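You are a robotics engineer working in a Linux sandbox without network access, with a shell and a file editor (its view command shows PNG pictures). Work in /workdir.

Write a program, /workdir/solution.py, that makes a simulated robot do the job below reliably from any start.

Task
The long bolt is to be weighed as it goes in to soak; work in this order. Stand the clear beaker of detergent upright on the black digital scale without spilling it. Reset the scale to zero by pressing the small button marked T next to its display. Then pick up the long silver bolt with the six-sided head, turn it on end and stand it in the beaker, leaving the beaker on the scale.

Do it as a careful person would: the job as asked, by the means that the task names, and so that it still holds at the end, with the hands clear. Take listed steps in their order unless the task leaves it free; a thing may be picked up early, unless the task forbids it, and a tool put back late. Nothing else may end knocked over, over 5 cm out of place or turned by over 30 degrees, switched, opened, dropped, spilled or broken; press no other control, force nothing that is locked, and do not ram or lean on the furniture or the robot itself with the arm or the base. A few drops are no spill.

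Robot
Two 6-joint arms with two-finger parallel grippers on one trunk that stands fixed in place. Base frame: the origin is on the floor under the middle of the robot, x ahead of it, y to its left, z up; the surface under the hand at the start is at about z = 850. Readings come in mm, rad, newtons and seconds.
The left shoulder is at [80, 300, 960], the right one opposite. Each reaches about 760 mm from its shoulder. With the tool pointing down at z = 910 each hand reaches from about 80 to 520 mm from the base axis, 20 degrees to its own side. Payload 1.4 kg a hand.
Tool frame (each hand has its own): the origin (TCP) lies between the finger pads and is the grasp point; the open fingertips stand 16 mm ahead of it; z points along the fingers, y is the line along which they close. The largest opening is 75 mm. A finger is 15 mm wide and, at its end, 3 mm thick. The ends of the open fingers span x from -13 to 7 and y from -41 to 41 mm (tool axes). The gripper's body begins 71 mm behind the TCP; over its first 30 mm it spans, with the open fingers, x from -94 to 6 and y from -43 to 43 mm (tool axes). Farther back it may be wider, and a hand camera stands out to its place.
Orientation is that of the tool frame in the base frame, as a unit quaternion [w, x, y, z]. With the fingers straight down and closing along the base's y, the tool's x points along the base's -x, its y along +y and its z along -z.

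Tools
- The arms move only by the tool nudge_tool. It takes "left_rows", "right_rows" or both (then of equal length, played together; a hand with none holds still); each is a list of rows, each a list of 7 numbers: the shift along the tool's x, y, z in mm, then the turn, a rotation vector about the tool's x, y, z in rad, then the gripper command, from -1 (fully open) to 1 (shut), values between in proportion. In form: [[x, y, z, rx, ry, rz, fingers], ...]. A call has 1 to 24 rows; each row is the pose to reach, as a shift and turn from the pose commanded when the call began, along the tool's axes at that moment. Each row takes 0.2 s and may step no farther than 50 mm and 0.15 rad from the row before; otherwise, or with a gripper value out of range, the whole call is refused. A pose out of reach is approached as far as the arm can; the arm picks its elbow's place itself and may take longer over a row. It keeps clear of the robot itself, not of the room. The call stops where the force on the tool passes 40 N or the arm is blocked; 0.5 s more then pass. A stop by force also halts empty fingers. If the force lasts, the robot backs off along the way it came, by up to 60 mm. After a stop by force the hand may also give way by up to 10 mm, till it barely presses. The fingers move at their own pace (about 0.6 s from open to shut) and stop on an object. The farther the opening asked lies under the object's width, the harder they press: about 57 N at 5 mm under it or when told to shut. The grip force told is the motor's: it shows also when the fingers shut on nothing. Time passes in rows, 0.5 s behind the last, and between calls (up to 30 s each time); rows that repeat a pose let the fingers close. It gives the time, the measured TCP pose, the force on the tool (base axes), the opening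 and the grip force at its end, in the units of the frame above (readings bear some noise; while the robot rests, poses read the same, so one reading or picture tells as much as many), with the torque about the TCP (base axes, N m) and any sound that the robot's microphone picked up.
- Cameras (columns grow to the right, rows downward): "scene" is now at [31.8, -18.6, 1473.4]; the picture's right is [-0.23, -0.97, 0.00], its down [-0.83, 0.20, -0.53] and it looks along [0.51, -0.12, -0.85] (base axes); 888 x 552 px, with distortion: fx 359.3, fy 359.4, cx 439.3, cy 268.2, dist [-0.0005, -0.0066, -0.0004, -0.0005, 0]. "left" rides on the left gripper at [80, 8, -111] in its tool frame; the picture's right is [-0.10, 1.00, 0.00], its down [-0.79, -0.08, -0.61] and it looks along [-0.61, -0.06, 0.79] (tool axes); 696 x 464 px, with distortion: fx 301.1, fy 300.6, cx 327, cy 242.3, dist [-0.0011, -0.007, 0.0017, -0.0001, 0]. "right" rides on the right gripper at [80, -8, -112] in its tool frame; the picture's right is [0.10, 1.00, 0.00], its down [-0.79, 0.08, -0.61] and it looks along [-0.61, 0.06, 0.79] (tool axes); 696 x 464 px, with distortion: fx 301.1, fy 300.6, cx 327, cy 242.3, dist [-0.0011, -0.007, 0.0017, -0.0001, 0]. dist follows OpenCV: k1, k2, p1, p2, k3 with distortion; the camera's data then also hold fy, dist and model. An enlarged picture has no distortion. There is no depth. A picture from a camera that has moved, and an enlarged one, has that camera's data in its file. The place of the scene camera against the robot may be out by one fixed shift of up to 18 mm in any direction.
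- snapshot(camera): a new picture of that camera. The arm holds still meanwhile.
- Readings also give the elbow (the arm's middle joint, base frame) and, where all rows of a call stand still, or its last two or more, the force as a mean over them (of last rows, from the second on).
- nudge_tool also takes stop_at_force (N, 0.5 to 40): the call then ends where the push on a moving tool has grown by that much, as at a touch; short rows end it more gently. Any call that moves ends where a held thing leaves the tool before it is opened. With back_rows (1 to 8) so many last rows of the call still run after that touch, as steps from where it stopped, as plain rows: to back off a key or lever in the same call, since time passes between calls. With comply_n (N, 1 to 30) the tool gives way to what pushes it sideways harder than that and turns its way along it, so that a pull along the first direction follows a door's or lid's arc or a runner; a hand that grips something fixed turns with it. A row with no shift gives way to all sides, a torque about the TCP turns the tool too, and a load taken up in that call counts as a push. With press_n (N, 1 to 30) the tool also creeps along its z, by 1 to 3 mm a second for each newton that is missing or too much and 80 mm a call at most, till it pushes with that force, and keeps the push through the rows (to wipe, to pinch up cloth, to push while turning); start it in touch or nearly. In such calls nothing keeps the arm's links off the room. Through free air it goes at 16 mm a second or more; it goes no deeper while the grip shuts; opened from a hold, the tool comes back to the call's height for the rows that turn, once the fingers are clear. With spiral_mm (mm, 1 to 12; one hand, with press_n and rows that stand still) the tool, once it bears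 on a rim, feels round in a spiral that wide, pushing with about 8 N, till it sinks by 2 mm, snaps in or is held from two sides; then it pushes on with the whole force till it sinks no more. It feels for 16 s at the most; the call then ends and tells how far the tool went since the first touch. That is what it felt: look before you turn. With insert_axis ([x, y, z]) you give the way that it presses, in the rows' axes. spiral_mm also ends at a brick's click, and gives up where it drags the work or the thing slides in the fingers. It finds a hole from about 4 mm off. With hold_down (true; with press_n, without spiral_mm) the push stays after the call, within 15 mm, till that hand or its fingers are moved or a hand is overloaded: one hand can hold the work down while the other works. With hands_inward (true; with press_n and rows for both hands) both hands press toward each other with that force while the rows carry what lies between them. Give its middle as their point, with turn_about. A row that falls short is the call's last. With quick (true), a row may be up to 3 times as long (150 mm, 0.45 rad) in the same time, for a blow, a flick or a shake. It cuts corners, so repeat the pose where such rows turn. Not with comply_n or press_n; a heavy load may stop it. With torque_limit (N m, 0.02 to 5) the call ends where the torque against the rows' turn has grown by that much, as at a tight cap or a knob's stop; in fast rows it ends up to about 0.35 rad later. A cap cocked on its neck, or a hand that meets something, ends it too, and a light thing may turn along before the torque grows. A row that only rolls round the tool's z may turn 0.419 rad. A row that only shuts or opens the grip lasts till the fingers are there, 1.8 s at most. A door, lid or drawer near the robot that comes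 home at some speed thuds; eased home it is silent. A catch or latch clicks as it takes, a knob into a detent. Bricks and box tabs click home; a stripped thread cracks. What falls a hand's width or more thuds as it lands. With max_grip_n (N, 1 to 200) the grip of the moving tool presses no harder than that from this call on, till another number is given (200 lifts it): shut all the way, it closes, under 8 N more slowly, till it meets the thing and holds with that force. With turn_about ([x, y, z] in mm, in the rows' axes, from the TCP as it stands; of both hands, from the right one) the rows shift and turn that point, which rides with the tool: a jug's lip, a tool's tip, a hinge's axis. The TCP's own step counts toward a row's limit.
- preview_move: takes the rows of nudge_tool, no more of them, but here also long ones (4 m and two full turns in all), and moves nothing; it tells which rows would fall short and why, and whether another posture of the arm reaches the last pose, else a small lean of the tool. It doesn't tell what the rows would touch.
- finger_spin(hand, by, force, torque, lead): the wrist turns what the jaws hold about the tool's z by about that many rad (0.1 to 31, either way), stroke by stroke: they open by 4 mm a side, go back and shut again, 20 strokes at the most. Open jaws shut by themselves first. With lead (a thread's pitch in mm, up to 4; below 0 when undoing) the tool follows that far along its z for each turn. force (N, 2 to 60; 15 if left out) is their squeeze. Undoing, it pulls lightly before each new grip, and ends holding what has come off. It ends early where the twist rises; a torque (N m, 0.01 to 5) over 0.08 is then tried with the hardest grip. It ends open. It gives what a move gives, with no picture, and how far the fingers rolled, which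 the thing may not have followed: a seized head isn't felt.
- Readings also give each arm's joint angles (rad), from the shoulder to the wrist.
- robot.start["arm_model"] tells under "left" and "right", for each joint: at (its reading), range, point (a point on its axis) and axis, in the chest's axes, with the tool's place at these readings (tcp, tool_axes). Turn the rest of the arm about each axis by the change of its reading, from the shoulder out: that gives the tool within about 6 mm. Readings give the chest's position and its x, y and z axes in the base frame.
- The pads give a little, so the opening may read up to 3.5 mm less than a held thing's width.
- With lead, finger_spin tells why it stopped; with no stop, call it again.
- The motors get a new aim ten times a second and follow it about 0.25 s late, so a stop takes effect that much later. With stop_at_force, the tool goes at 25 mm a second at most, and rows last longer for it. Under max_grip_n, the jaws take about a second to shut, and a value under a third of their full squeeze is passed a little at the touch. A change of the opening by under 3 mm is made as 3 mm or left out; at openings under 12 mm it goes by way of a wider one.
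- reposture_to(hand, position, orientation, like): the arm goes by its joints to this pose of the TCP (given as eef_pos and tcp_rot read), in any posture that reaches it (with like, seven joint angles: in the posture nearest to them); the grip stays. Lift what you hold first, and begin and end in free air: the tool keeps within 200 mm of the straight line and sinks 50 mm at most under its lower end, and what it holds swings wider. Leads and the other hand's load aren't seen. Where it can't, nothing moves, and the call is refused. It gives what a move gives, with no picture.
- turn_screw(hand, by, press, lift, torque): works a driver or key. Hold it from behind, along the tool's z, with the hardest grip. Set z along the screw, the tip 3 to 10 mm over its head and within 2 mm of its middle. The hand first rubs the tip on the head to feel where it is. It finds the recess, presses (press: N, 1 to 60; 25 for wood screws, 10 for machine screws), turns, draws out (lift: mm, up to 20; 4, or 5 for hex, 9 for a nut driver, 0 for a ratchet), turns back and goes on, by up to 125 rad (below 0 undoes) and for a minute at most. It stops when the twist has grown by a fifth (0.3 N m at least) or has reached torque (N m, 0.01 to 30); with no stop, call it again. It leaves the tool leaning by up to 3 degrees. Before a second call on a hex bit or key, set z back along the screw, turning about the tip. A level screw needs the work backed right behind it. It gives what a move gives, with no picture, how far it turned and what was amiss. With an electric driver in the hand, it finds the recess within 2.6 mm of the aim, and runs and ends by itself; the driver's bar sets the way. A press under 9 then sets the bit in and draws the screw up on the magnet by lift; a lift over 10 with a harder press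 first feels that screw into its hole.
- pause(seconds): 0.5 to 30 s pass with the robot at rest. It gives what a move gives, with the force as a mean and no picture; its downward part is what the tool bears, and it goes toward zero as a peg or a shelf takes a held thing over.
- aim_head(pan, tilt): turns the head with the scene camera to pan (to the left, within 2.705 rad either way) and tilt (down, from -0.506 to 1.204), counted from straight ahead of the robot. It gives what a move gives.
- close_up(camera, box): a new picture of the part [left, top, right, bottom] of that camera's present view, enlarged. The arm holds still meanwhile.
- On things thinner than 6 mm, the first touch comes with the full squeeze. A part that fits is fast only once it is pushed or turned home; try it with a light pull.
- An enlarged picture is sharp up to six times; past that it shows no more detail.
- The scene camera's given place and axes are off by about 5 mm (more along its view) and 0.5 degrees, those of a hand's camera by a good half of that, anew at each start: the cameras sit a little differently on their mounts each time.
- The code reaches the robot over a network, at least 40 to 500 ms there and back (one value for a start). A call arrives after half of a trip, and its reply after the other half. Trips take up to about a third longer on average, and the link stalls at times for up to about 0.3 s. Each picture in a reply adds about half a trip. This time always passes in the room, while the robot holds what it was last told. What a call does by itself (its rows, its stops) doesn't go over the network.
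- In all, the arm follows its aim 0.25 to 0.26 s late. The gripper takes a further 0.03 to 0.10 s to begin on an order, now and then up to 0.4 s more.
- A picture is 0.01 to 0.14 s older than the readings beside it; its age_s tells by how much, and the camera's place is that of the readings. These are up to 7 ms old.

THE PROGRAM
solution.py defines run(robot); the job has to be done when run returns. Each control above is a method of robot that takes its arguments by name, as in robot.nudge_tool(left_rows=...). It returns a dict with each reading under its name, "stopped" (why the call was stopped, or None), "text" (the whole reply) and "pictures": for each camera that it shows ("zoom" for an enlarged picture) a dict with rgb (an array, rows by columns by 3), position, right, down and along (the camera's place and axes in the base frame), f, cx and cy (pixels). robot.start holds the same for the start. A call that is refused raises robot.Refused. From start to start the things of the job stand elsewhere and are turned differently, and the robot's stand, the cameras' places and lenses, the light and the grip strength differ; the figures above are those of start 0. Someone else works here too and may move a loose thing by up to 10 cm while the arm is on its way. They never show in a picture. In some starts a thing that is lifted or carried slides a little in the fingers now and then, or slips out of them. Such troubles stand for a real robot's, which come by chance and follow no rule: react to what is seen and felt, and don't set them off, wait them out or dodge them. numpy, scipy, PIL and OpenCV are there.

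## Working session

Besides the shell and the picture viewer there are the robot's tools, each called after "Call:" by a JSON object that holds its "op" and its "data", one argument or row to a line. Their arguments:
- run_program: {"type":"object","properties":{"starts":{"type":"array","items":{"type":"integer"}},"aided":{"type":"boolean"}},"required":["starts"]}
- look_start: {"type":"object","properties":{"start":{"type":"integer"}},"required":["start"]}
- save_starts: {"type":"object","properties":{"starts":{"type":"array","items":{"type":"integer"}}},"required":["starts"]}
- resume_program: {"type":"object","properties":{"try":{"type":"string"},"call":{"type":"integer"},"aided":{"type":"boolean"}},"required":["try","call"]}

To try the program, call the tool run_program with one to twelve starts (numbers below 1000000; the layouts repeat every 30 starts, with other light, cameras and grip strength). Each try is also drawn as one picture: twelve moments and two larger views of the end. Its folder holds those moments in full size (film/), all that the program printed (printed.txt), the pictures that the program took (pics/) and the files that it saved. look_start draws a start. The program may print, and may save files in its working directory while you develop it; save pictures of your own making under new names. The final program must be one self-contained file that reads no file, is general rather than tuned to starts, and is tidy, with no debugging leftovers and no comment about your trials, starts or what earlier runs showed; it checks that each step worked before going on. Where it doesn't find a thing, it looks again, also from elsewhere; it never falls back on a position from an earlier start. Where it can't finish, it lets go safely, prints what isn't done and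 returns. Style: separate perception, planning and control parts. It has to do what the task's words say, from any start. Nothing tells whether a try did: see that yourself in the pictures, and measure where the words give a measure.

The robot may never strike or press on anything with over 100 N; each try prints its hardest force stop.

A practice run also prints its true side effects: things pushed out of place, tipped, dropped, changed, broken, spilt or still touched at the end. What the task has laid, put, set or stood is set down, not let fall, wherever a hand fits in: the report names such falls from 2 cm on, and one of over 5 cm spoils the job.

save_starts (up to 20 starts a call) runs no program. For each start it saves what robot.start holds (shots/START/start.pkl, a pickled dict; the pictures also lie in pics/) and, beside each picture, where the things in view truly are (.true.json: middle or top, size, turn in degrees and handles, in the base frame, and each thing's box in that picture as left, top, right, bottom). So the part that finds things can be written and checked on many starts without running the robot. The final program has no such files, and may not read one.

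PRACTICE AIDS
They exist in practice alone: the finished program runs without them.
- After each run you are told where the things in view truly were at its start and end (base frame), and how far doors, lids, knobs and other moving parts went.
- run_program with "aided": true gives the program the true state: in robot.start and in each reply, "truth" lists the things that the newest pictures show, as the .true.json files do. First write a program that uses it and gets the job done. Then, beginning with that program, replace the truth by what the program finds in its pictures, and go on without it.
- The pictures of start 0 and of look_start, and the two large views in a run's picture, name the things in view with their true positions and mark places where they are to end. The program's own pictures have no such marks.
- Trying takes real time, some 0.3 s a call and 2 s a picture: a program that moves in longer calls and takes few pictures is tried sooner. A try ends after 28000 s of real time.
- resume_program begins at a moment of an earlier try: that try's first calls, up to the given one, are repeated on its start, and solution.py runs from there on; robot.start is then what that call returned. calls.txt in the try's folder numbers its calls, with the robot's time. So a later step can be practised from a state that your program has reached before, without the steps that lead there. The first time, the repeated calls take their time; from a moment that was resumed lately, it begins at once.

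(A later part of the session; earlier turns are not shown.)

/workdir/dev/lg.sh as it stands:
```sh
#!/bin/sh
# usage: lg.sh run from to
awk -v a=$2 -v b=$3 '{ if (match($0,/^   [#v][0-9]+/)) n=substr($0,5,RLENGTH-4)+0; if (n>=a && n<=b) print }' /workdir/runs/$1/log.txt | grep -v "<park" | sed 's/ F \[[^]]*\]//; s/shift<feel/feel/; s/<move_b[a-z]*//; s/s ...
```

Call:
{"op": "run_program", "data": {
  "starts": [402,522,426,432,385,449],
  "aided": true
}}

```text
start 402: the program ran to its end; ended at 136 s after 88 calls; force stops 0; side effects: none; picture: runs/027_start402/film.png
truly, at the start (base frame, mm): cup of bath detergent middle [563.0, 130.0, 897.0], turned 94.0 degrees; small digital scale pan top [728.0, -80.0, 868.0], turned -90.0 degrees; small digital scale tare button middle [624.0, -135.0, 869.0], slid to -0.0 (shut 0.0, open 2.0); long hex bolt middle [524.0, -101.0, 856.0], turned -123.0 degrees; face gear middle [555.0, -410.0, 857.0], turned -90.0 degrees; scorched armature middle [470.0, -600.0, 871.0], turned -90.0 degrees; ball bearing started in its seat middle [675.0, -450.0, 872.0], slid to 0.0 (shut 0.0, open 6.0); motor end shield middle [675.0, -450.0, 860.0], turned -90.0 degrees; crank gear in the case middle [714.0, 356.0, 917.0], turned to -0.0 degrees (shut 0.0, open 360.0); new armature middle [545.0, -600.0, 871.0], turned -90.0 degrees; hammer gear case middle [770.0, 256.0, 894.0], turned -67.0 degrees; hammer plug middle [687.0, 516.0, 866.0], turned -60.0 degrees; small digital scale middle [710.0, -80.0, 859.0], turned -90.0 degrees; hammer armature middle [796.0, 409.0, 893.0], turned to -0.0 degrees (shut 0.0, open 360.0)
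truly, at the end (base frame, mm): cup of bath detergent middle [707.0, -80.0, 915.0], turned 114.0 degrees; small digital scale pan top [728.0, -80.0, 868.0], turned -90.0 degrees; small digital scale tare button middle [624.0, -135.0, 869.0], slid to -0.0 (shut 0.0, open 2.0); long hex bolt middle [524.0, -101.0, 856.0], turned -123.0 degrees; face gear middle [555.0, -410.0, 857.0], turned -90.0 degrees; scorched armature middle [470.0, -600.0, 871.0], turned -90.0 degrees; grease brush middle [395.0, -620.0, 858.0], turned -90.0 degrees; new armature middle [545.0, -600.0, 871.0], turned -90.0 degrees; crank gear in the case middle [714.0, 356.0, 917.0], turned to -0.0 degrees (shut 0.0, open 360.0); ball bearing started in its seat middle [675.0, -450.0, 872.0], slid to 0.0 (shut 0.0, open 6.0); motor end shield middle [675.0, -450.0, 860.0], turned -90.0 degrees; hammer plug middle [687.0, 516.0, 866.0], turned -60.0 degrees
truly, parts that move: small digital scale tare button slides from 0 (shut) to 2 (open) mm: -0 at the start, -0 to -0 on the way, -0 at the end; ball bearing started in its seat slides from 0 (shut) to 6 (open) mm: 0 at the start, 0 to 0 on the way, 0 at the end; crank gear in the case turns from 0 (shut) to 360 (open) degrees: -0 at the start, -0 to -0 on the way, -0 at the end; hammer armature turns from 0 (shut) to 360 (open) degrees: -0 at the start, -0 to -0 on the way, -0 at the end; press ram slides from 0 (shut) to 32 (open) mm: 0 at the start, 0 to 0 on the way, 0 at the end; fuse test key slides from 0 (shut) to 2 (open) mm: -0 at the start, -0 to -0 on the way, -0 at the end; press lever turns from 0 (shut) to 140 (open) degrees: -0 at the start, -0 to -0 on the way, -0 at the end; bit case lid turns from 0 (shut) to 170 (open) degrees: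 -0 at the start, -0 to -0 on the way, -0 at the end
drop -28 /workdir/runs/027_start402
[73.7] Looking again: test drop.
placed 134.2 88

start 522: the program ran to its end; ended at 119 s after 94 calls; force stops 0; side effects: none; picture: runs/027_start522/film.png
truly, at the start (base frame, mm): cup of bath detergent middle [563.0, 130.0, 897.0], turned 94.0 degrees; small digital scale pan top [728.0, -80.0, 868.0], turned -90.0 degrees; small digital scale tare button middle [624.0, -135.0, 869.0], slid to -0.0 (shut 0.0, open 2.0); long hex bolt middle [524.0, -101.0, 856.0], turned -123.0 degrees; face gear middle [555.0, -410.0, 857.0], turned -90.0 degrees; scorched armature middle [470.0, -600.0, 871.0], turned -90.0 degrees; crank gear in the case middle [714.0, 356.0, 917.0], turned to -0.0 degrees (shut 0.0, open 360.0); grease brush middle [395.0, -620.0, 858.0], turned -90.0 degrees; new armature middle [545.0, -600.0, 871.0], turned -90.0 degrees; hammer gear case middle [770.0, 256.0, 894.0], turned -67.0 degrees; hammer plug middle [687.0, 516.0, 866.0], turned -60.0 degrees; small digital scale middle [710.0, -80.0, 859.0], turned -90.0 degrees; hammer armature middle [796.0, 409.0, 893.0], turned to -0.0 degrees (shut 0.0, open 360.0); fuse test key middle [671.0, -656.0, 880.0], slid to -0.0 (shut 0.0, open 2.0)
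truly, at the end (base frame, mm): cup of bath detergent middle [716.0, -82.0, 915.0], turned 70.0 degrees; small digital scale pan top [728.0, -80.0, 868.0], turned -90.0 degrees; small digital scale tare button middle [624.0, -135.0, 869.0], slid to -0.0 (shut 0.0, open 2.0); long hex bolt middle [524.0, -101.0, 856.0], turned -123.0 degrees; face gear middle [555.0, -410.0, 857.0], turned -90.0 degrees; scorched armature middle [470.0, -600.0, 871.0], turned -90.0 degrees; grease brush middle [395.0, -620.0, 858.0], turned -90.0 degrees; new armature middle [545.0, -600.0, 871.0], turned -90.0 degrees; crank gear in the case middle [714.0, 356.0, 917.0], turned to -0.0 degrees (shut 0.0, open 360.0); ball bearing started in its seat middle [675.0, -450.0, 872.0], slid to 0.0 (shut 0.0, open 6.0); motor end shield middle [675.0, -450.0, 860.0], turned -90.0 degrees; hammer plug middle [687.0, 516.0, 866.0], turned -60.0 degrees
truly, parts that move: small digital scale tare button slides from 0 (shut) to 2 (open) mm: -0 at the start, -0 to -0 on the way, -0 at the end; crank gear in the case turns from 0 (shut) to 360 (open) degrees: -0 at the start, -0 to -0 on the way, -0 at the end; hammer armature turns from 0 (shut) to 360 (open) degrees: -0 at the start, -0 to -0 on the way, -0 at the end; fuse test key slides from 0 (shut) to 2 (open) mm: -0 at the start, -0 to -0 on the way, -0 at the end; press ram slides from 0 (shut) to 32 (open) mm: 0 at the start, 0 to 0 on the way, 0 at the end; ball bearing started in its seat slides from 0 (shut) to 6 (open) mm: 0 at the start, 0 to 0 on the way, 0 at the end; bit case lid turns from 0 (shut) to 170 (open) degrees: -0 at the start, -0 to -0 on the way, -0 at the end; press lever turns from 0 (shut) to 140 (open) degrees: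 -0 at the start, -0 to -0 on the way, -0 at the end
drop 30 /workdir/runs/027_start522
[69.1] Looking again: test drop.
placed 119.0 94

start 426: the program ran to its end; ended at 119 s after 93 calls; force stops 0; side effects: none; picture: runs/027_start426/film.png
truly, at the start (base frame, mm): cup of bath detergent middle [414.0, 158.0, 897.0], turned 79.0 degrees; small digital scale pan top [678.0, 20.0, 868.0], turned -90.0 degrees; small digital scale tare button middle [574.0, -35.0, 869.0], slid to -0.0 (shut 0.0, open 2.0); long hex bolt middle [468.0, -81.0, 856.0], turned 105.0 degrees; face gear middle [505.0, -310.0, 857.0], turned -90.0 degrees; scorched armature middle [420.0, -500.0, 871.0], turned -90.0 degrees; new armature middle [495.0, -500.0, 871.0], turned -90.0 degrees; ball bearing started in its seat middle [625.0, -350.0, 872.0], slid to 0.0 (shut 0.0, open 6.0); motor end shield middle [625.0, -350.0, 860.0], turned -90.0 degrees; grease brush middle [345.0, -520.0, 858.0], turned -90.0 degrees; crank gear in the case middle [664.0, 456.0, 917.0], turned to -0.0 degrees (shut 0.0, open 360.0); hammer gear case middle [720.0, 356.0, 894.0], turned -67.0 degrees; fuse test key middle [621.0, -556.0, 880.0], slid to -0.0 (shut 0.0, open 2.0); small digital scale middle [660.0, 20.0, 859.0], turned -90.0 degrees; hammer plug middle [637.0, 616.0, 866.0], turned -60.0 degrees; hammer armature middle [746.0, 509.0, 893.0], turned to -0.0 degrees (shut 0.0, open 360.0)
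truly, at the end (base frame, mm): cup of bath detergent middle [687.0, 9.0, 915.0], turned 1.0 degrees; small digital scale pan top [678.0, 20.0, 868.0], turned -90.0 degrees; small digital scale tare button middle [574.0, -35.0, 869.0], slid to -0.0 (shut 0.0, open 2.0); long hex bolt middle [468.0, -81.0, 856.0], turned 105.0 degrees; scorched armature middle [420.0, -500.0, 871.0], turned -90.0 degrees; new armature middle [495.0, -500.0, 871.0], turned -90.0 degrees; grease brush middle [345.0, -520.0, 858.0], turned -90.0 degrees; face gear middle [505.0, -310.0, 857.0], turned -90.0 degrees; crank gear in the case middle [664.0, 456.0, 917.0], turned to -0.0 degrees (shut 0.0, open 360.0); ball bearing started in its seat middle [625.0, -350.0, 872.0], slid to 0.0 (shut 0.0, open 6.0); motor end shield middle [625.0, -350.0, 860.0], turned -90.0 degrees; fuse test key middle [621.0, -556.0, 880.0], slid to -0.0 (shut 0.0, open 2.0); hammer gear case middle [720.0, 356.0, 894.0], turned -67.0 degrees; hammer plug middle [637.0, 616.0, 866.0], turned -60.0 degrees; cartridge fuse middle [610.0, -639.0, 855.0], turned -90.0 degrees; press ram middle [790.0, -270.0, 1042.0], slid to 0.0 (shut 0.0, open 32.0)
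truly, parts that move: small digital scale tare button slides from 0 (shut) to 2 (open) mm: -0 at the start, -0 to -0 on the way, -0 at the end; ball bearing started in its seat slides from 0 (shut) to 6 (open) mm: 0 at the start, 0 to 0 on the way, 0 at the end; crank gear in the case turns from 0 (shut) to 360 (open) degrees: -0 at the start, -0 to -0 on the way, -0 at the end; fuse test key slides from 0 (shut) to 2 (open) mm: -0 at the start, -0 to -0 on the way, -0 at the end; hammer armature turns from 0 (shut) to 360 (open) degrees: -0 at the start, -0 to -0 on the way, -0 at the end; armature tester switch turns from -9 (shut) to 9 (open) degrees: -9 at the start, -9 to -9 on the way, -9 at the end; press ram slides from 0 (shut) to 32 (open) mm: 0 at the start, 0 to 0 on the way, 0 at the end; press lever turns from 0 (shut) to 140 (open) degrees: -0 at the start, -0 to -0 on the way, -0 at the end
drop -20 /workdir/runs/027_start426
[65.6] Looking again: test drop.
placed 118.1 93

start 432: the program ran to its end; ended at 137 s after 130 calls; force stops 0; side effects: none; picture: runs/027_start432/film.png
truly, at the start (base frame, mm): cup of bath detergent middle [563.0, 130.0, 897.0], turned 94.0 degrees; small digital scale pan top [728.0, -80.0, 868.0], turned -90.0 degrees; small digital scale tare button middle [624.0, -135.0, 869.0], slid to -0.0 (shut 0.0, open 2.0); long hex bolt middle [524.0, -101.0, 856.0], turned -123.0 degrees; face gear middle [555.0, -410.0, 857.0], turned -90.0 degrees; scorched armature middle [470.0, -600.0, 871.0], turned -90.0 degrees; crank gear in the case middle [714.0, 356.0, 917.0], turned to -0.0 degrees (shut 0.0, open 360.0); grease brush middle [395.0, -620.0, 858.0], turned -90.0 degrees; new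 armature middle [545.0, -600.0, 871.0], turned -90.0 degrees; hammer gear case middle [770.0, 256.0, 894.0], turned -67.0 degrees; hammer plug middle [687.0, 516.0, 866.0], turned -60.0 degrees; small digital scale middle [710.0, -80.0, 859.0], turned -90.0 degrees; hammer armature middle [796.0, 409.0, 893.0], turned to -0.0 degrees (shut 0.0, open 360.0); fuse test key middle [671.0, -656.0, 880.0], slid to -0.0 (shut 0.0, open 2.0)
truly, at the end (base frame, mm): cup of bath detergent middle [721.0, -75.0, 915.0], turned 64.0 degrees; small digital scale pan top [732.0, -123.0, 868.0], turned -82.0 degrees; small digital scale tare button middle [636.0, -192.0, 869.0], slid to -0.0 (shut 0.0, open 2.0); long hex bolt middle [524.0, -101.0, 856.0], turned -123.0 degrees; face gear middle [555.0, -410.0, 857.0], turned -90.0 degrees; scorched armature middle [470.0, -600.0, 871.0], turned -90.0 degrees; grease brush middle [395.0, -620.0, 858.0], turned -90.0 degrees; new armature middle [545.0, -600.0, 871.0], turned -90.0 degrees; crank gear in the case middle [714.0, 356.0, 917.0], turned to -0.0 degrees (shut 0.0, open 360.0); ball bearing started in its seat middle [675.0, -450.0, 872.0], slid to 0.0 (shut 0.0, open 6.0); motor end shield middle [675.0, -450.0, 860.0], turned -90.0 degrees; hammer plug middle [687.0, 516.0, 866.0], turned -60.0 degrees
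truly, parts that move: small digital scale tare button slides from 0 (shut) to 2 (open) mm: -0 at the start, -0 to -0 on the way, -0 at the end; crank gear in the case turns from 0 (shut) to 360 (open) degrees: -0 at the start, -0 to -0 on the way, -0 at the end; hammer armature turns from 0 (shut) to 360 (open) degrees: -0 at the start, -0 to -0 on the way, -0 at the end; fuse test key slides from 0 (shut) to 2 (open) mm: -0 at the start, -0 to -0 on the way, -0 at the end; press ram slides from 0 (shut) to 32 (open) mm: 0 at the start, 0 to 0 on the way, 0 at the end; ball bearing started in its seat slides from 0 (shut) to 6 (open) mm: 0 at the start, 0 to 0 on the way, 0 at the end; press lever turns from 0 (shut) to 140 (open) degrees: -0 at the start, -0 to -0 on the way, -0 at the end; bit case lid turns from 0 (shut) to 170 (open) degrees: -0 at the start, -0 to -0 on the way, -0 at the end
[68.7] Looking again: stopped in row 8 (right hand): the held thing left the tool; the commanded pose is now the measured one.
[127.5] Looking again: the beaker does not stand on the pan.
[127.5] Looking again: no arm reaches both the beaker and the pan.
[127.5] Looking again: no arm reaches both the beaker and the pan.
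[127.5] Looking again: no arm reaches both the beaker and the pan.
[127.5] Looking again: no arm reaches both the beaker and the pan.
[127.5] Looking again: no arm reaches both the beaker and the pan.
[127.5] Looking again: no arm reaches both the beaker and the pan.
[127.5] Looking again: no arm reaches both the beaker and the pan.
[127.5] Looking again: no arm reaches both the beaker and the pan.
[127.5] Looking again: no arm reaches both the beaker and the pan.
[127.5] Looking again: no arm reaches both the beaker and the pan.
[127.5] Not done: standing the beaker on the scale, zeroing the scale, standing the bolt in the beaker.
end 127.5 130

start 385: the program ran to its end; ended at 117 s after 90 calls; force stops 0; side effects: none; picture: runs/027_start385/film.png
truly, at the start (base frame, mm): cup of bath detergent middle [517.0, 214.0, 897.0], turned 64.0 degrees; small digital scale pan top [728.0, 20.0, 868.0], turned -90.0 degrees; small digital scale tare button middle [624.0, -35.0, 869.0], slid to -0.0 (shut 0.0, open 2.0); long hex bolt middle [559.0, -210.0, 856.0], turned -159.0 degrees; face gear middle [555.0, -310.0, 857.0], turned -90.0 degrees; scorched armature middle [470.0, -500.0, 871.0], turned -90.0 degrees; grease brush middle [395.0, -520.0, 858.0], turned -90.0 degrees; new armature middle [545.0, -500.0, 871.0], turned -90.0 degrees; ball bearing started in its seat middle [675.0, -350.0, 872.0], slid to 0.0 (shut 0.0, open 6.0); motor end shield middle [675.0, -350.0, 860.0], turned -90.0 degrees; fuse test key middle [671.0, -556.0, 880.0], slid to -0.0 (shut 0.0, open 2.0); cartridge fuse middle [660.0, -639.0, 855.0], turned -90.0 degrees; crank gear in the case middle [714.0, 456.0, 917.0], turned to -0.0 degrees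 (shut 0.0, open 360.0); cartridge fuse middle [690.0, -639.0, 855.0], turned -90.0 degrees; small digital scale middle [710.0, 20.0, 859.0], turned -90.0 degrees
truly, at the end (base frame, mm): cup of bath detergent middle [711.0, 27.0, 915.0], turned 45.0 degrees; small digital scale pan top [728.0, 20.0, 868.0], turned -90.0 degrees; small digital scale tare button middle [624.0, -35.0, 869.0], slid to -0.0 (shut 0.0, open 2.0); long hex bolt middle [559.0, -210.0, 856.0], turned -159.0 degrees; scorched armature middle [470.0, -500.0, 871.0], turned -90.0 degrees; grease brush middle [395.0, -520.0, 858.0], turned -90.0 degrees; new armature middle [545.0, -500.0, 871.0], turned -90.0 degrees; face gear middle [555.0, -310.0, 857.0], turned -90.0 degrees; crank gear in the case middle [714.0, 456.0, 917.0], turned to -0.0 degrees (shut 0.0, open 360.0); ball bearing started in its seat middle [675.0, -350.0, 872.0], slid to 0.0 (shut 0.0, open 6.0); motor end shield middle [675.0, -350.0, 860.0], turned -90.0 degrees; fuse test key middle [671.0, -556.0, 880.0], slid to -0.0 (shut 0.0, open 2.0); vice jaw middle [360.0, -800.0, 920.0], slid to 0.0 (shut 0.0, open 80.0)
truly, parts that move: small digital scale tare button slides from 0 (shut) to 2 (open) mm: -0 at the start, -0 to -0 on the way, -0 at the end; ball bearing started in its seat slides from 0 (shut) to 6 (open) mm: 0 at the start, 0 to 0 on the way, 0 at the end; fuse test key slides from 0 (shut) to 2 (open) mm: -0 at the start, -0 to -0 on the way, -0 at the end; crank gear in the case turns from 0 (shut) to 360 (open) degrees: -0 at the start, -0 to -0 on the way, -0 at the end; press ram slides from 0 (shut) to 32 (open) mm: 0 at the start, 0 to 0 on the way, 0 at the end; armature tester switch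 turns from -9 (shut) to 9 (open) degrees: -9 at the start, -9 to -9 on the way, -9 at the end; vice jaw slides from 0 (shut) to 80 (open) mm: 0 at the start, 0 to 0 on the way, 0 at the end; hammer armature turns from 0 (shut) to 360 (open) degrees: -0 at the start, -0 to -0 on the way, -0 at the end
drop -35 /workdir/runs/027_start385
[65.5] Looking again: test drop.
placed 116.1 90

start 449: the program ran to its end; ended at 287 s after 174 calls; force stops 0; side effects: detergent cup tipped; spilled 52 ml or g; something was spilt; picture: runs/027_start449/film.png
truly, at the start (base frame, mm): cup of bath detergent middle [489.0, 94.0, 897.0], turned 66.0 degrees; small digital scale pan top [678.0, -30.0, 868.0], turned -90.0 degrees; small digital scale tare button middle [574.0, -85.0, 869.0], slid to -0.0 (shut 0.0, open 2.0); long hex bolt middle [387.0, -74.0, 856.0], turned 137.0 degrees; face gear middle [505.0, -360.0, 857.0], turned -90.0 degrees; motor end shield middle [625.0, -400.0, 860.0], turned -90.0 degrees; scorched armature middle [420.0, -550.0, 871.0], turned -90.0 degrees; new armature middle [495.0, -550.0, 871.0], turned -90.0 degrees; grease brush middle [345.0, -570.0, 858.0], turned -90.0 degrees; hammer gear case middle [720.0, 306.0, 894.0], turned -67.0 degrees; hammer plug middle [637.0, 566.0, 866.0], turned -60.0 degrees; fuse test key middle [621.0, -606.0, 880.0], slid to -0.0 (shut 0.0, open 2.0); small digital scale middle [660.0, -30.0, 859.0], turned -90.0 degrees; hammer armature middle [746.0, 459.0, 893.0], turned to -0.0 degrees (shut 0.0, open 360.0); press ram middle [790.0, -320.0, 1042.0], slid to 0.0 (shut 0.0, open 32.0); armature tester switch middle [729.0, -594.0, 885.0], turned to -9.0 degrees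 (shut -9.0, open 9.0)
truly, at the end (base frame, mm): cup of bath detergent middle [613.0, 125.0, 887.0], turned 160.0 degrees; small digital scale pan top [678.0, -30.0, 868.0], turned -90.0 degrees; small digital scale tare button middle [574.0, -85.0, 869.0], slid to -0.0 (shut 0.0, open 2.0); long hex bolt middle [387.0, -74.0, 856.0], turned 137.0 degrees; scorched armature middle [420.0, -550.0, 871.0], turned -90.0 degrees; face gear middle [505.0, -360.0, 857.0], turned -90.0 degrees; new armature middle [495.0, -550.0, 871.0], turned -90.0 degrees; grease brush middle [345.0, -570.0, 858.0], turned -90.0 degrees; ball bearing started in its seat middle [625.0, -400.0, 872.0], slid to 0.0 (shut 0.0, open 6.0); crank gear in the case middle [664.0, 406.0, 917.0], turned to -0.0 degrees (shut 0.0, open 360.0); motor end shield middle [625.0, -400.0, 860.0], turned -90.0 degrees; fuse test key middle [621.0, -606.0, 880.0], slid to -0.0 (shut 0.0, open 2.0); hammer plug middle [637.0, 566.0, 866.0], turned -60.0 degrees; hammer gear case middle [720.0, 306.0, 894.0], turned -67.0 degrees; press ram middle [790.0, -320.0, 1042.0], slid to 0.0 (shut 0.0, open 32.0)
truly, parts that move: small digital scale tare button slides from 0 (shut) to 2 (open) mm: -0 at the start, -0 to -0 on the way, -0 at the end; fuse test key slides from 0 (shut) to 2 (open) mm: -0 at the start, -0 to -0 on the way, -0 at the end; hammer armature turns from 0 (shut) to 360 (open) degrees: -0 at the start, -0 to -0 on the way, -0 at the end; press ram slides from 0 (shut) to 32 (open) mm: 0 at the start, 0 to 0 on the way, 0 at the end; armature tester switch turns from -9 (shut) to 9 (open) degrees: -9 at the start, -9 to -9 on the way, -9 at the end; ball bearing started in its seat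 slides from 0 (shut) to 6 (open) mm: 0 at the start, 0 to 0 on the way, 0 at the end; crank gear in the case turns from 0 (shut) to 360 (open) degrees: -0 at the start, -0 to -0 on the way, -0 at the end; press lever turns from 0 (shut) to 140 (open) degrees: -0 at the start, -0 to -0 on the way, -0 at the end
drop -20 /workdir/runs/027_start449
[80.9] Looking again: test drop.
[119.9] Looking again: the fingers missed the beaker.
[134.9] Looking again: the beaker has been moved.
[153.2] Looking again: the beaker has been moved.
[170.0] Looking again: the beaker has been moved.
[186.6] Looking again: the beaker has been moved.
[202.0] Looking again: the beaker has been moved.
[218.6] Looking again: the beaker has been moved.
[256.7] Looking again: the fingers missed the beaker.
[265.0] Looking again: the beaker has been moved.
[273.9] Looking again: the beaker has been moved.
[282.8] Looking again: the beaker has been moved.
[286.8] Not done: standing the beaker on the scale, zeroing the scale, standing the bolt in the beaker.
end 286.8 174
```

```bash
cd /workdir && echo == 432; bash dev/lg.sh 027_start432 42 104 | grep -v "v0.. scene overview" | cut -c1-230 | sed 's/<carry_beaker//; s/<close_in_on_beaker//; s/<_carry//'; echo == 449;  n=$(grep -B3 DROP runs/027_start449/log.txt | grep -o "^   [#v][0-9]*" | tail -1 | tr -dc 0-9); n=$((10#$n)); bash dev/lg.sh 027_start449 $n $((n+26)) | cut -c1-200| sed 's/<carry_beaker//; s/<close_in_on_beaker//; s/<_carry//'
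```

```text
== 432

 #42 55.1 r 6r [567.1 130.4 929.6] p60 w 68.8 22.0 move |T cup [558.0, 124.0, 904.0] y 93.0 tilt 3 [854.0, 955.0]
 #43 57.5 r 6r [572.5 133.3 948.5] p62 w 67.9 22.2 settle |T cup [559.0, 122.0, 901.0] y 90.0 tilt 1 [853.0, 949.0]
 #44 58.9 r 4r [573.1 136.2 962. ] p64 w 67.9 21.7 settle |T cup [561.0, 125.0, 914.0] y 90.0 tilt 2 [864.0, 963.0]
 v045 right sight_beaker = fit_beaker None
 #46 62.3 r 8r [613.7 88.3 980.1] p67 w 39.6 0.0 move stopped in row 8 (right hand): the held thing left the tool; the commanded pose is now the measured one ['stopped in row 8 (right hand): the held thing left
 #47 63.3 r 2r [614.3 87.7 979.9] p67 w 16.8 0.1 grip<release_beaker 
 #48 65.2 r 6r [ 614. 87.2 1023.2] p67 w 22.5 0.2 shift<release_beaker 
 #49 66.6 r 2r [ 614. 87.3 1023.2] p67 w 74.8 0.1 grip<release_beaker 
 #50 68.7 r 7r [ 559.8 48.7 1030.6] p66 w 74.8 0.1 shift<release_beaker 
PRINT Looking again: stopped in row 8 (right hand): the held thing left the tool; the commanded pose is now the measured one.
 v053 scene locate_beaker = fit_beaker [595. 95. 850.] tilt 0 to 0
 v054 scene see_scale = reads_zero True = plan_carry Carry(right p64 -5 0)
 #55 76.2 r 9r [ 534.8 -187.2 1111.9] p60 w 74.8 0.0 travel 
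 #56 78.5 r 8r [516.3 35.3 997.6] p41 w 74.8 0.0 travel 
 #57 79.3 r 1r [515.2 34.8 990.8] p40 w 74.8 0.1 settle<travel 
 v058 right sight_beaker = fit_beaker [594.2 94.3 854.8] tilt 0 to 0
 #59 81.8 r 7r [547.6 59.6 924.6] p64 w 74.8 0.0 move 
 #60 82.6 r 1r [547.3 60. 918.8] p64 w 74.8 0.0 settle 
 v061 right sight_beaker = fit_beaker [595.4 92.7 854.8] tilt 0 to 0
 #62 83.7 r 1r [548.2 58.4 918.9] p64 w 74.8 0.1 move 
 v063 right sight_beaker = fit_beaker [596.2 91.7 854.8] tilt 0 to 0
 #64 86.6 r 10r [594.8 91.4 919.9] p64 w 74.8 0.0 move 
 #65 88.0 r 2r [594.7 92.1 920.1] p64 w 68.8 21.6 grip |T cup [592.0, 93.0, 898.0] y 87.0 tilt 0 [850.0, 945.0]
 #66 89.9 r 6r [589.7 88. 928.4] p60 w 68.8 21.6 move |T cup [586.0, 88.0, 904.0] y 87.0 tilt 4 [854.0, 955.0]
 #67 91.5 r 5r [595.8 92.3 958. ] p64 w 68.3 18.7 settle |T cup [589.0, 91.0, 899.0] y 81.0 tilt 1 [851.0, 947.0]
 v068 right sight_beaker = fit_beaker None
 #69 94.0 r 8r [635.9 36.8 967.8] p65 w 68.3 22.8 move |T cup [629.0, 37.0, 910.0] y 76.0 tilt 1 [861.0, 958.0]
 #70 95.4 r 4r [637.4 36.1 958.2] p64 w 68.3 22.3 settle |T cup [630.0, 37.0, 901.0] y 75.0 tilt 1 [853.0, 949.0]
 v071 right sight_beaker = fit_beaker [638.6 35.5 868.2] tilt 0 to -5
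 #72 97.3 r 5r [634.8 32.1 965.7] p62 w 68.3 22.5 settle |T cup [627.0, 33.0, 907.0] y 76.0 tilt 1 [858.0, 955.0] |T scale [709.0, -82.0, 859.0] y -89.0 tilt 0 [850.0, 868.0]
 #73 98.7 r 4r [635.5 31.9 968. ] p62 w 68.3 22.5 settle |T cup [628.0, 33.0, 908.0] y 76.0 tilt 1 [860.0, 957.0] |T scale [709.0, -81.0, 860.0] y -89.0 tilt 1 [850.0, 870.0]
 #74 100.2 r 4r [638.3 33.5 972.4] p63 w 68.3 22.9 settle |T cup [632.0, 35.0, 912.0] y 76.0 tilt 2 [863.0, 961.0] |T scale [710.0, -80.0, 861.0] y -90.0 tilt 2 [849.0, 874.0]
 #75 101.0 r 1r [638.3 34.3 975.7] p63 w 68.3 22.6 settle |T cup [632.0, 35.0, 915.0] y 76.0 tilt 2 [865.0, 964.0] |T scale [711.0, -80.0, 863.0] y -90.0 tilt 3 [849.0, 876.0]
 #76 101.9 r 1r [639.5 34.4 980.5] p64 w 68.3 22.2 settle |T cup [634.0, 36.0, 920.0] y 76.0 tilt 3 [870.0, 970.0] |T scale [711.0, -80.0, 865.0] y -91.0 tilt 5 [848.0, 881.0]
 #77 104.1 r 8r [ 674.9 -0.7 1028.5] p70 w 68.3 22.5 move |T cup [673.0, 9.0, 971.0] y 73.0 tilt 10 [916.0, 1026.0] |T scale [709.0, -92.0, 886.0] y -89.0 tilt 25 [842.0, 930.0]
 #78 106.4 r 8r [694.9 -45.6 988.9] p65 w 68.3 22.1 settle |T cup [694.0, -45.0, 932.0] y 67.0 tilt 5 [880.0, 983.0] |T scale [714.0, -126.0, 859.0] y -82.0 tilt 0 [850.0, 868.0]
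 #79 108.0 r 5r [686.8 -27.3 986.1] p64 w 68.3 22.3 settle |T cup [685.0, -29.0, 928.0] y 68.0 tilt 4 [877.0, 980.0]
 #80 108.8 r 1r [681.9 -24.3 976. ] p63 w 68.3 21.8 settle |T cup [679.0, -26.0, 918.0] y 69.0 tilt 3 [867.0, 968.0]
 #81 109.7 r 1r [682.4 -22.9 976.1] p63 w 68.3 22.5 settle |T cup [680.0, -24.0, 918.0] y 69.0 tilt 3 [867.0, 968.0]
 #82 110.5 r 1r [682.9 -22.4 976. ] p64 w 68.3 22.6 settle |T cup [680.0, -23.0, 917.0] y 69.0 tilt 4 [867.0, 968.0]
 #83 111.4 r 1r [682. -22.9 977. ] p64 w 68.3 22.7 settle |T cup [679.0, -24.0, 918.0] y 69.0 tilt 3 [867.0, 968.0]
 v084 right sight_beaker = fit_beaker [682. -22.8 876.3] tilt 1 to 36
 #85 113.0 r 4r [681.4 -23. 990.9] p64 w 68.3 22.1 settle |T cup [679.0, -24.0, 932.0] y 69.0 tilt 4 [881.0, 983.0]
 #86 115.5 r 9r [ 723.6 -75.9 1016.4] p66 w 68.3 22.5 move |T cup [722.0, -72.0, 958.0] y 64.0 tilt 6 [906.0, 1011.0]
 #87 117.2 r 5r [726.3 -78.6 989.9] p64 w 68.3 22.5 settle |T cup [722.0, -75.0, 932.0] y 64.0 tilt 4 [881.0, 983.0]
 v088 right sight_beaker = fit_beaker [726.1 -78. 889.2] tilt 1 to -2
 #89 118.2 r 1r [726.4 -78.7 975.8] p63 w 68.3 22.6 feel |T cup [721.0, -76.0, 917.0] y 64.0 tilt 3 [867.0, 966.0]
 #90 119.1 r 1r [727.8 -78.2 975.4] p63 w 68.3 21.9 feel |T cup [723.0, -75.0, 917.0] y 64.0 tilt 3 [867.0, 967.0]
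 #91 119.9 r 1r [727.2 -78.6 975.2] p64 w 68.3 22.8 feel 
 #92 120.8 r 1r [724.9 -79.6 978.5] p63 w 68.3 22.6 feel |T cup [720.0, -76.0, 921.0] y 64.0 tilt 3 [871.0, 970.0]
 #93 121.8 r 2r [727.5 -78.8 992.1] p65 w 75.0 0.0 grip<release_beaker |T cup [721.0, -75.0, 915.0] y 64.0 tilt 0 [868.0, 963.0]
 #94 123.9 r 7r [ 666.1 -100.2 999.9] p65 w 75.0 0.1 shift<release_beaker 
 v097 scene locate_beaker = fit_beaker [726.4 -72.3 868. ] tilt 0 to 0
 v098 scene see_scale = find_scale Scale(btn [ 639.7 -191.6 871. ] zero None) = reads_zero False
 v100 scene locate_beaker = fit_beaker [726.4 -72.3 868. ] tilt 0 to 0
PRINT Looking again: the beaker does not stand on the pan.
 v101 scene overview
 v102 scene locate_beaker = fit_beaker [726.4 -72.3 868. ] tilt 0 to 0
 v103 scene see_scale = reads_zero False = plan_carry None
PRINT Looking again: no arm reaches both the beaker and the pan.
 v104 scene overview
== 449

 v043 right sight_beaker = fit_beaker [560.2 68.2 895.9] tilt 0 to -155
DROP -20 [561.3 66. 859.6]
 #44 72.0 r 2r [565.2 66.3 969. ] p62 w 75.0 0.1 drop |T cup [530.0, 68.0, 906.0] y 25.0 tilt 25 [842.0, 970.0]
 #45 73.7 r 1r [575.3 60.2 975. ] p63 w 51.0 0.1 drop 
 #46 75.1 r 2r [575.8 60.7 974.9] p63 w 22.9 0.0 grip<release_beaker 
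 #47 77.1 r 5r [ 576.5 61. 1007.7] p62 w 28.9 0.0 shift<release_beaker 
 #48 78.6 r 2r [ 576.8 61.4 1012.5] p62 w 74.7 0.0 grip<release_beaker 
 #49 80.9 r 7r [ 522.6 21.9 1020.2] p61 w 74.7 0.1 shift<release_beaker 
PRINT Looking again: test drop.
 v051 scene overview
 v052 scene locate_beaker = fit_beaker [561.7 62.4 850. ] tilt 0 to 0
 v053 scene see_scale = reads_zero False = plan_carry Carry(right p60 0 0)
 #54 91.1 r 16r [485.8 -1.1 996.9] p41 w 74.7 0.1 travel 
 #55 92.2 r 1r [482.1 2.6 990. ] p40 w 74.7 0.1 settle<travel 
 v056 right sight_beaker = fit_beaker [561. 60.4 858.7] tilt 28 to 107
 #57 102.9 r 8r [505.7 56.4 919.1] p63 w 74.7 0.0 move |T cup [537.0, 74.0, 906.0] y 26.0 tilt 24 [845.0, 966.0]
 v058 right sight_beaker = fit_beaker [556.6 66.1 867.2] tilt 28 to 92
 #59 106.9 r 11r [552. 96.3 916.2] p62 w 74.7 0.3 move |T cup [565.0, 110.0, 904.0] y 15.0 tilt 56 [835.0, 973.0]
 #60 108.0 r 1r [556.7 97.6 924.4] p63 w 74.7 0.1 settle |T cup [581.0, 133.0, 886.0] y -16.0 tilt 89 [835.0, 938.0]
 #61 112.8 r 2r [559.7 97.2 927.7] p63 w 0.0 0.1 grip |T cup [613.0, 125.0, 887.0] y 160.0 tilt 89 [841.0, 933.0]
 #62 114.1 r 2r [559.6 97.2 927.6] p63 w 0.0 0.1 grip<release_beaker 
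 #63 115.9 r 5r [558.6 95.8 949.1] p61 w 6.0 0.1 shift<release_beaker 
 #64 117.6 r 2r [558.9 96.6 953.1] p61 w 75.0 0.2 grip<release_beaker 
 #65 119.9 r 7r [498.8 68.2 967.1] p61 w 75.0 0.1 shift<release_beaker 
PRINT Looking again: the fingers missed the beaker.
 v068 scene overview
 v069 scene locate_beaker = fit_beaker [572.2 174.2 850. ] tilt 0 to 0
```

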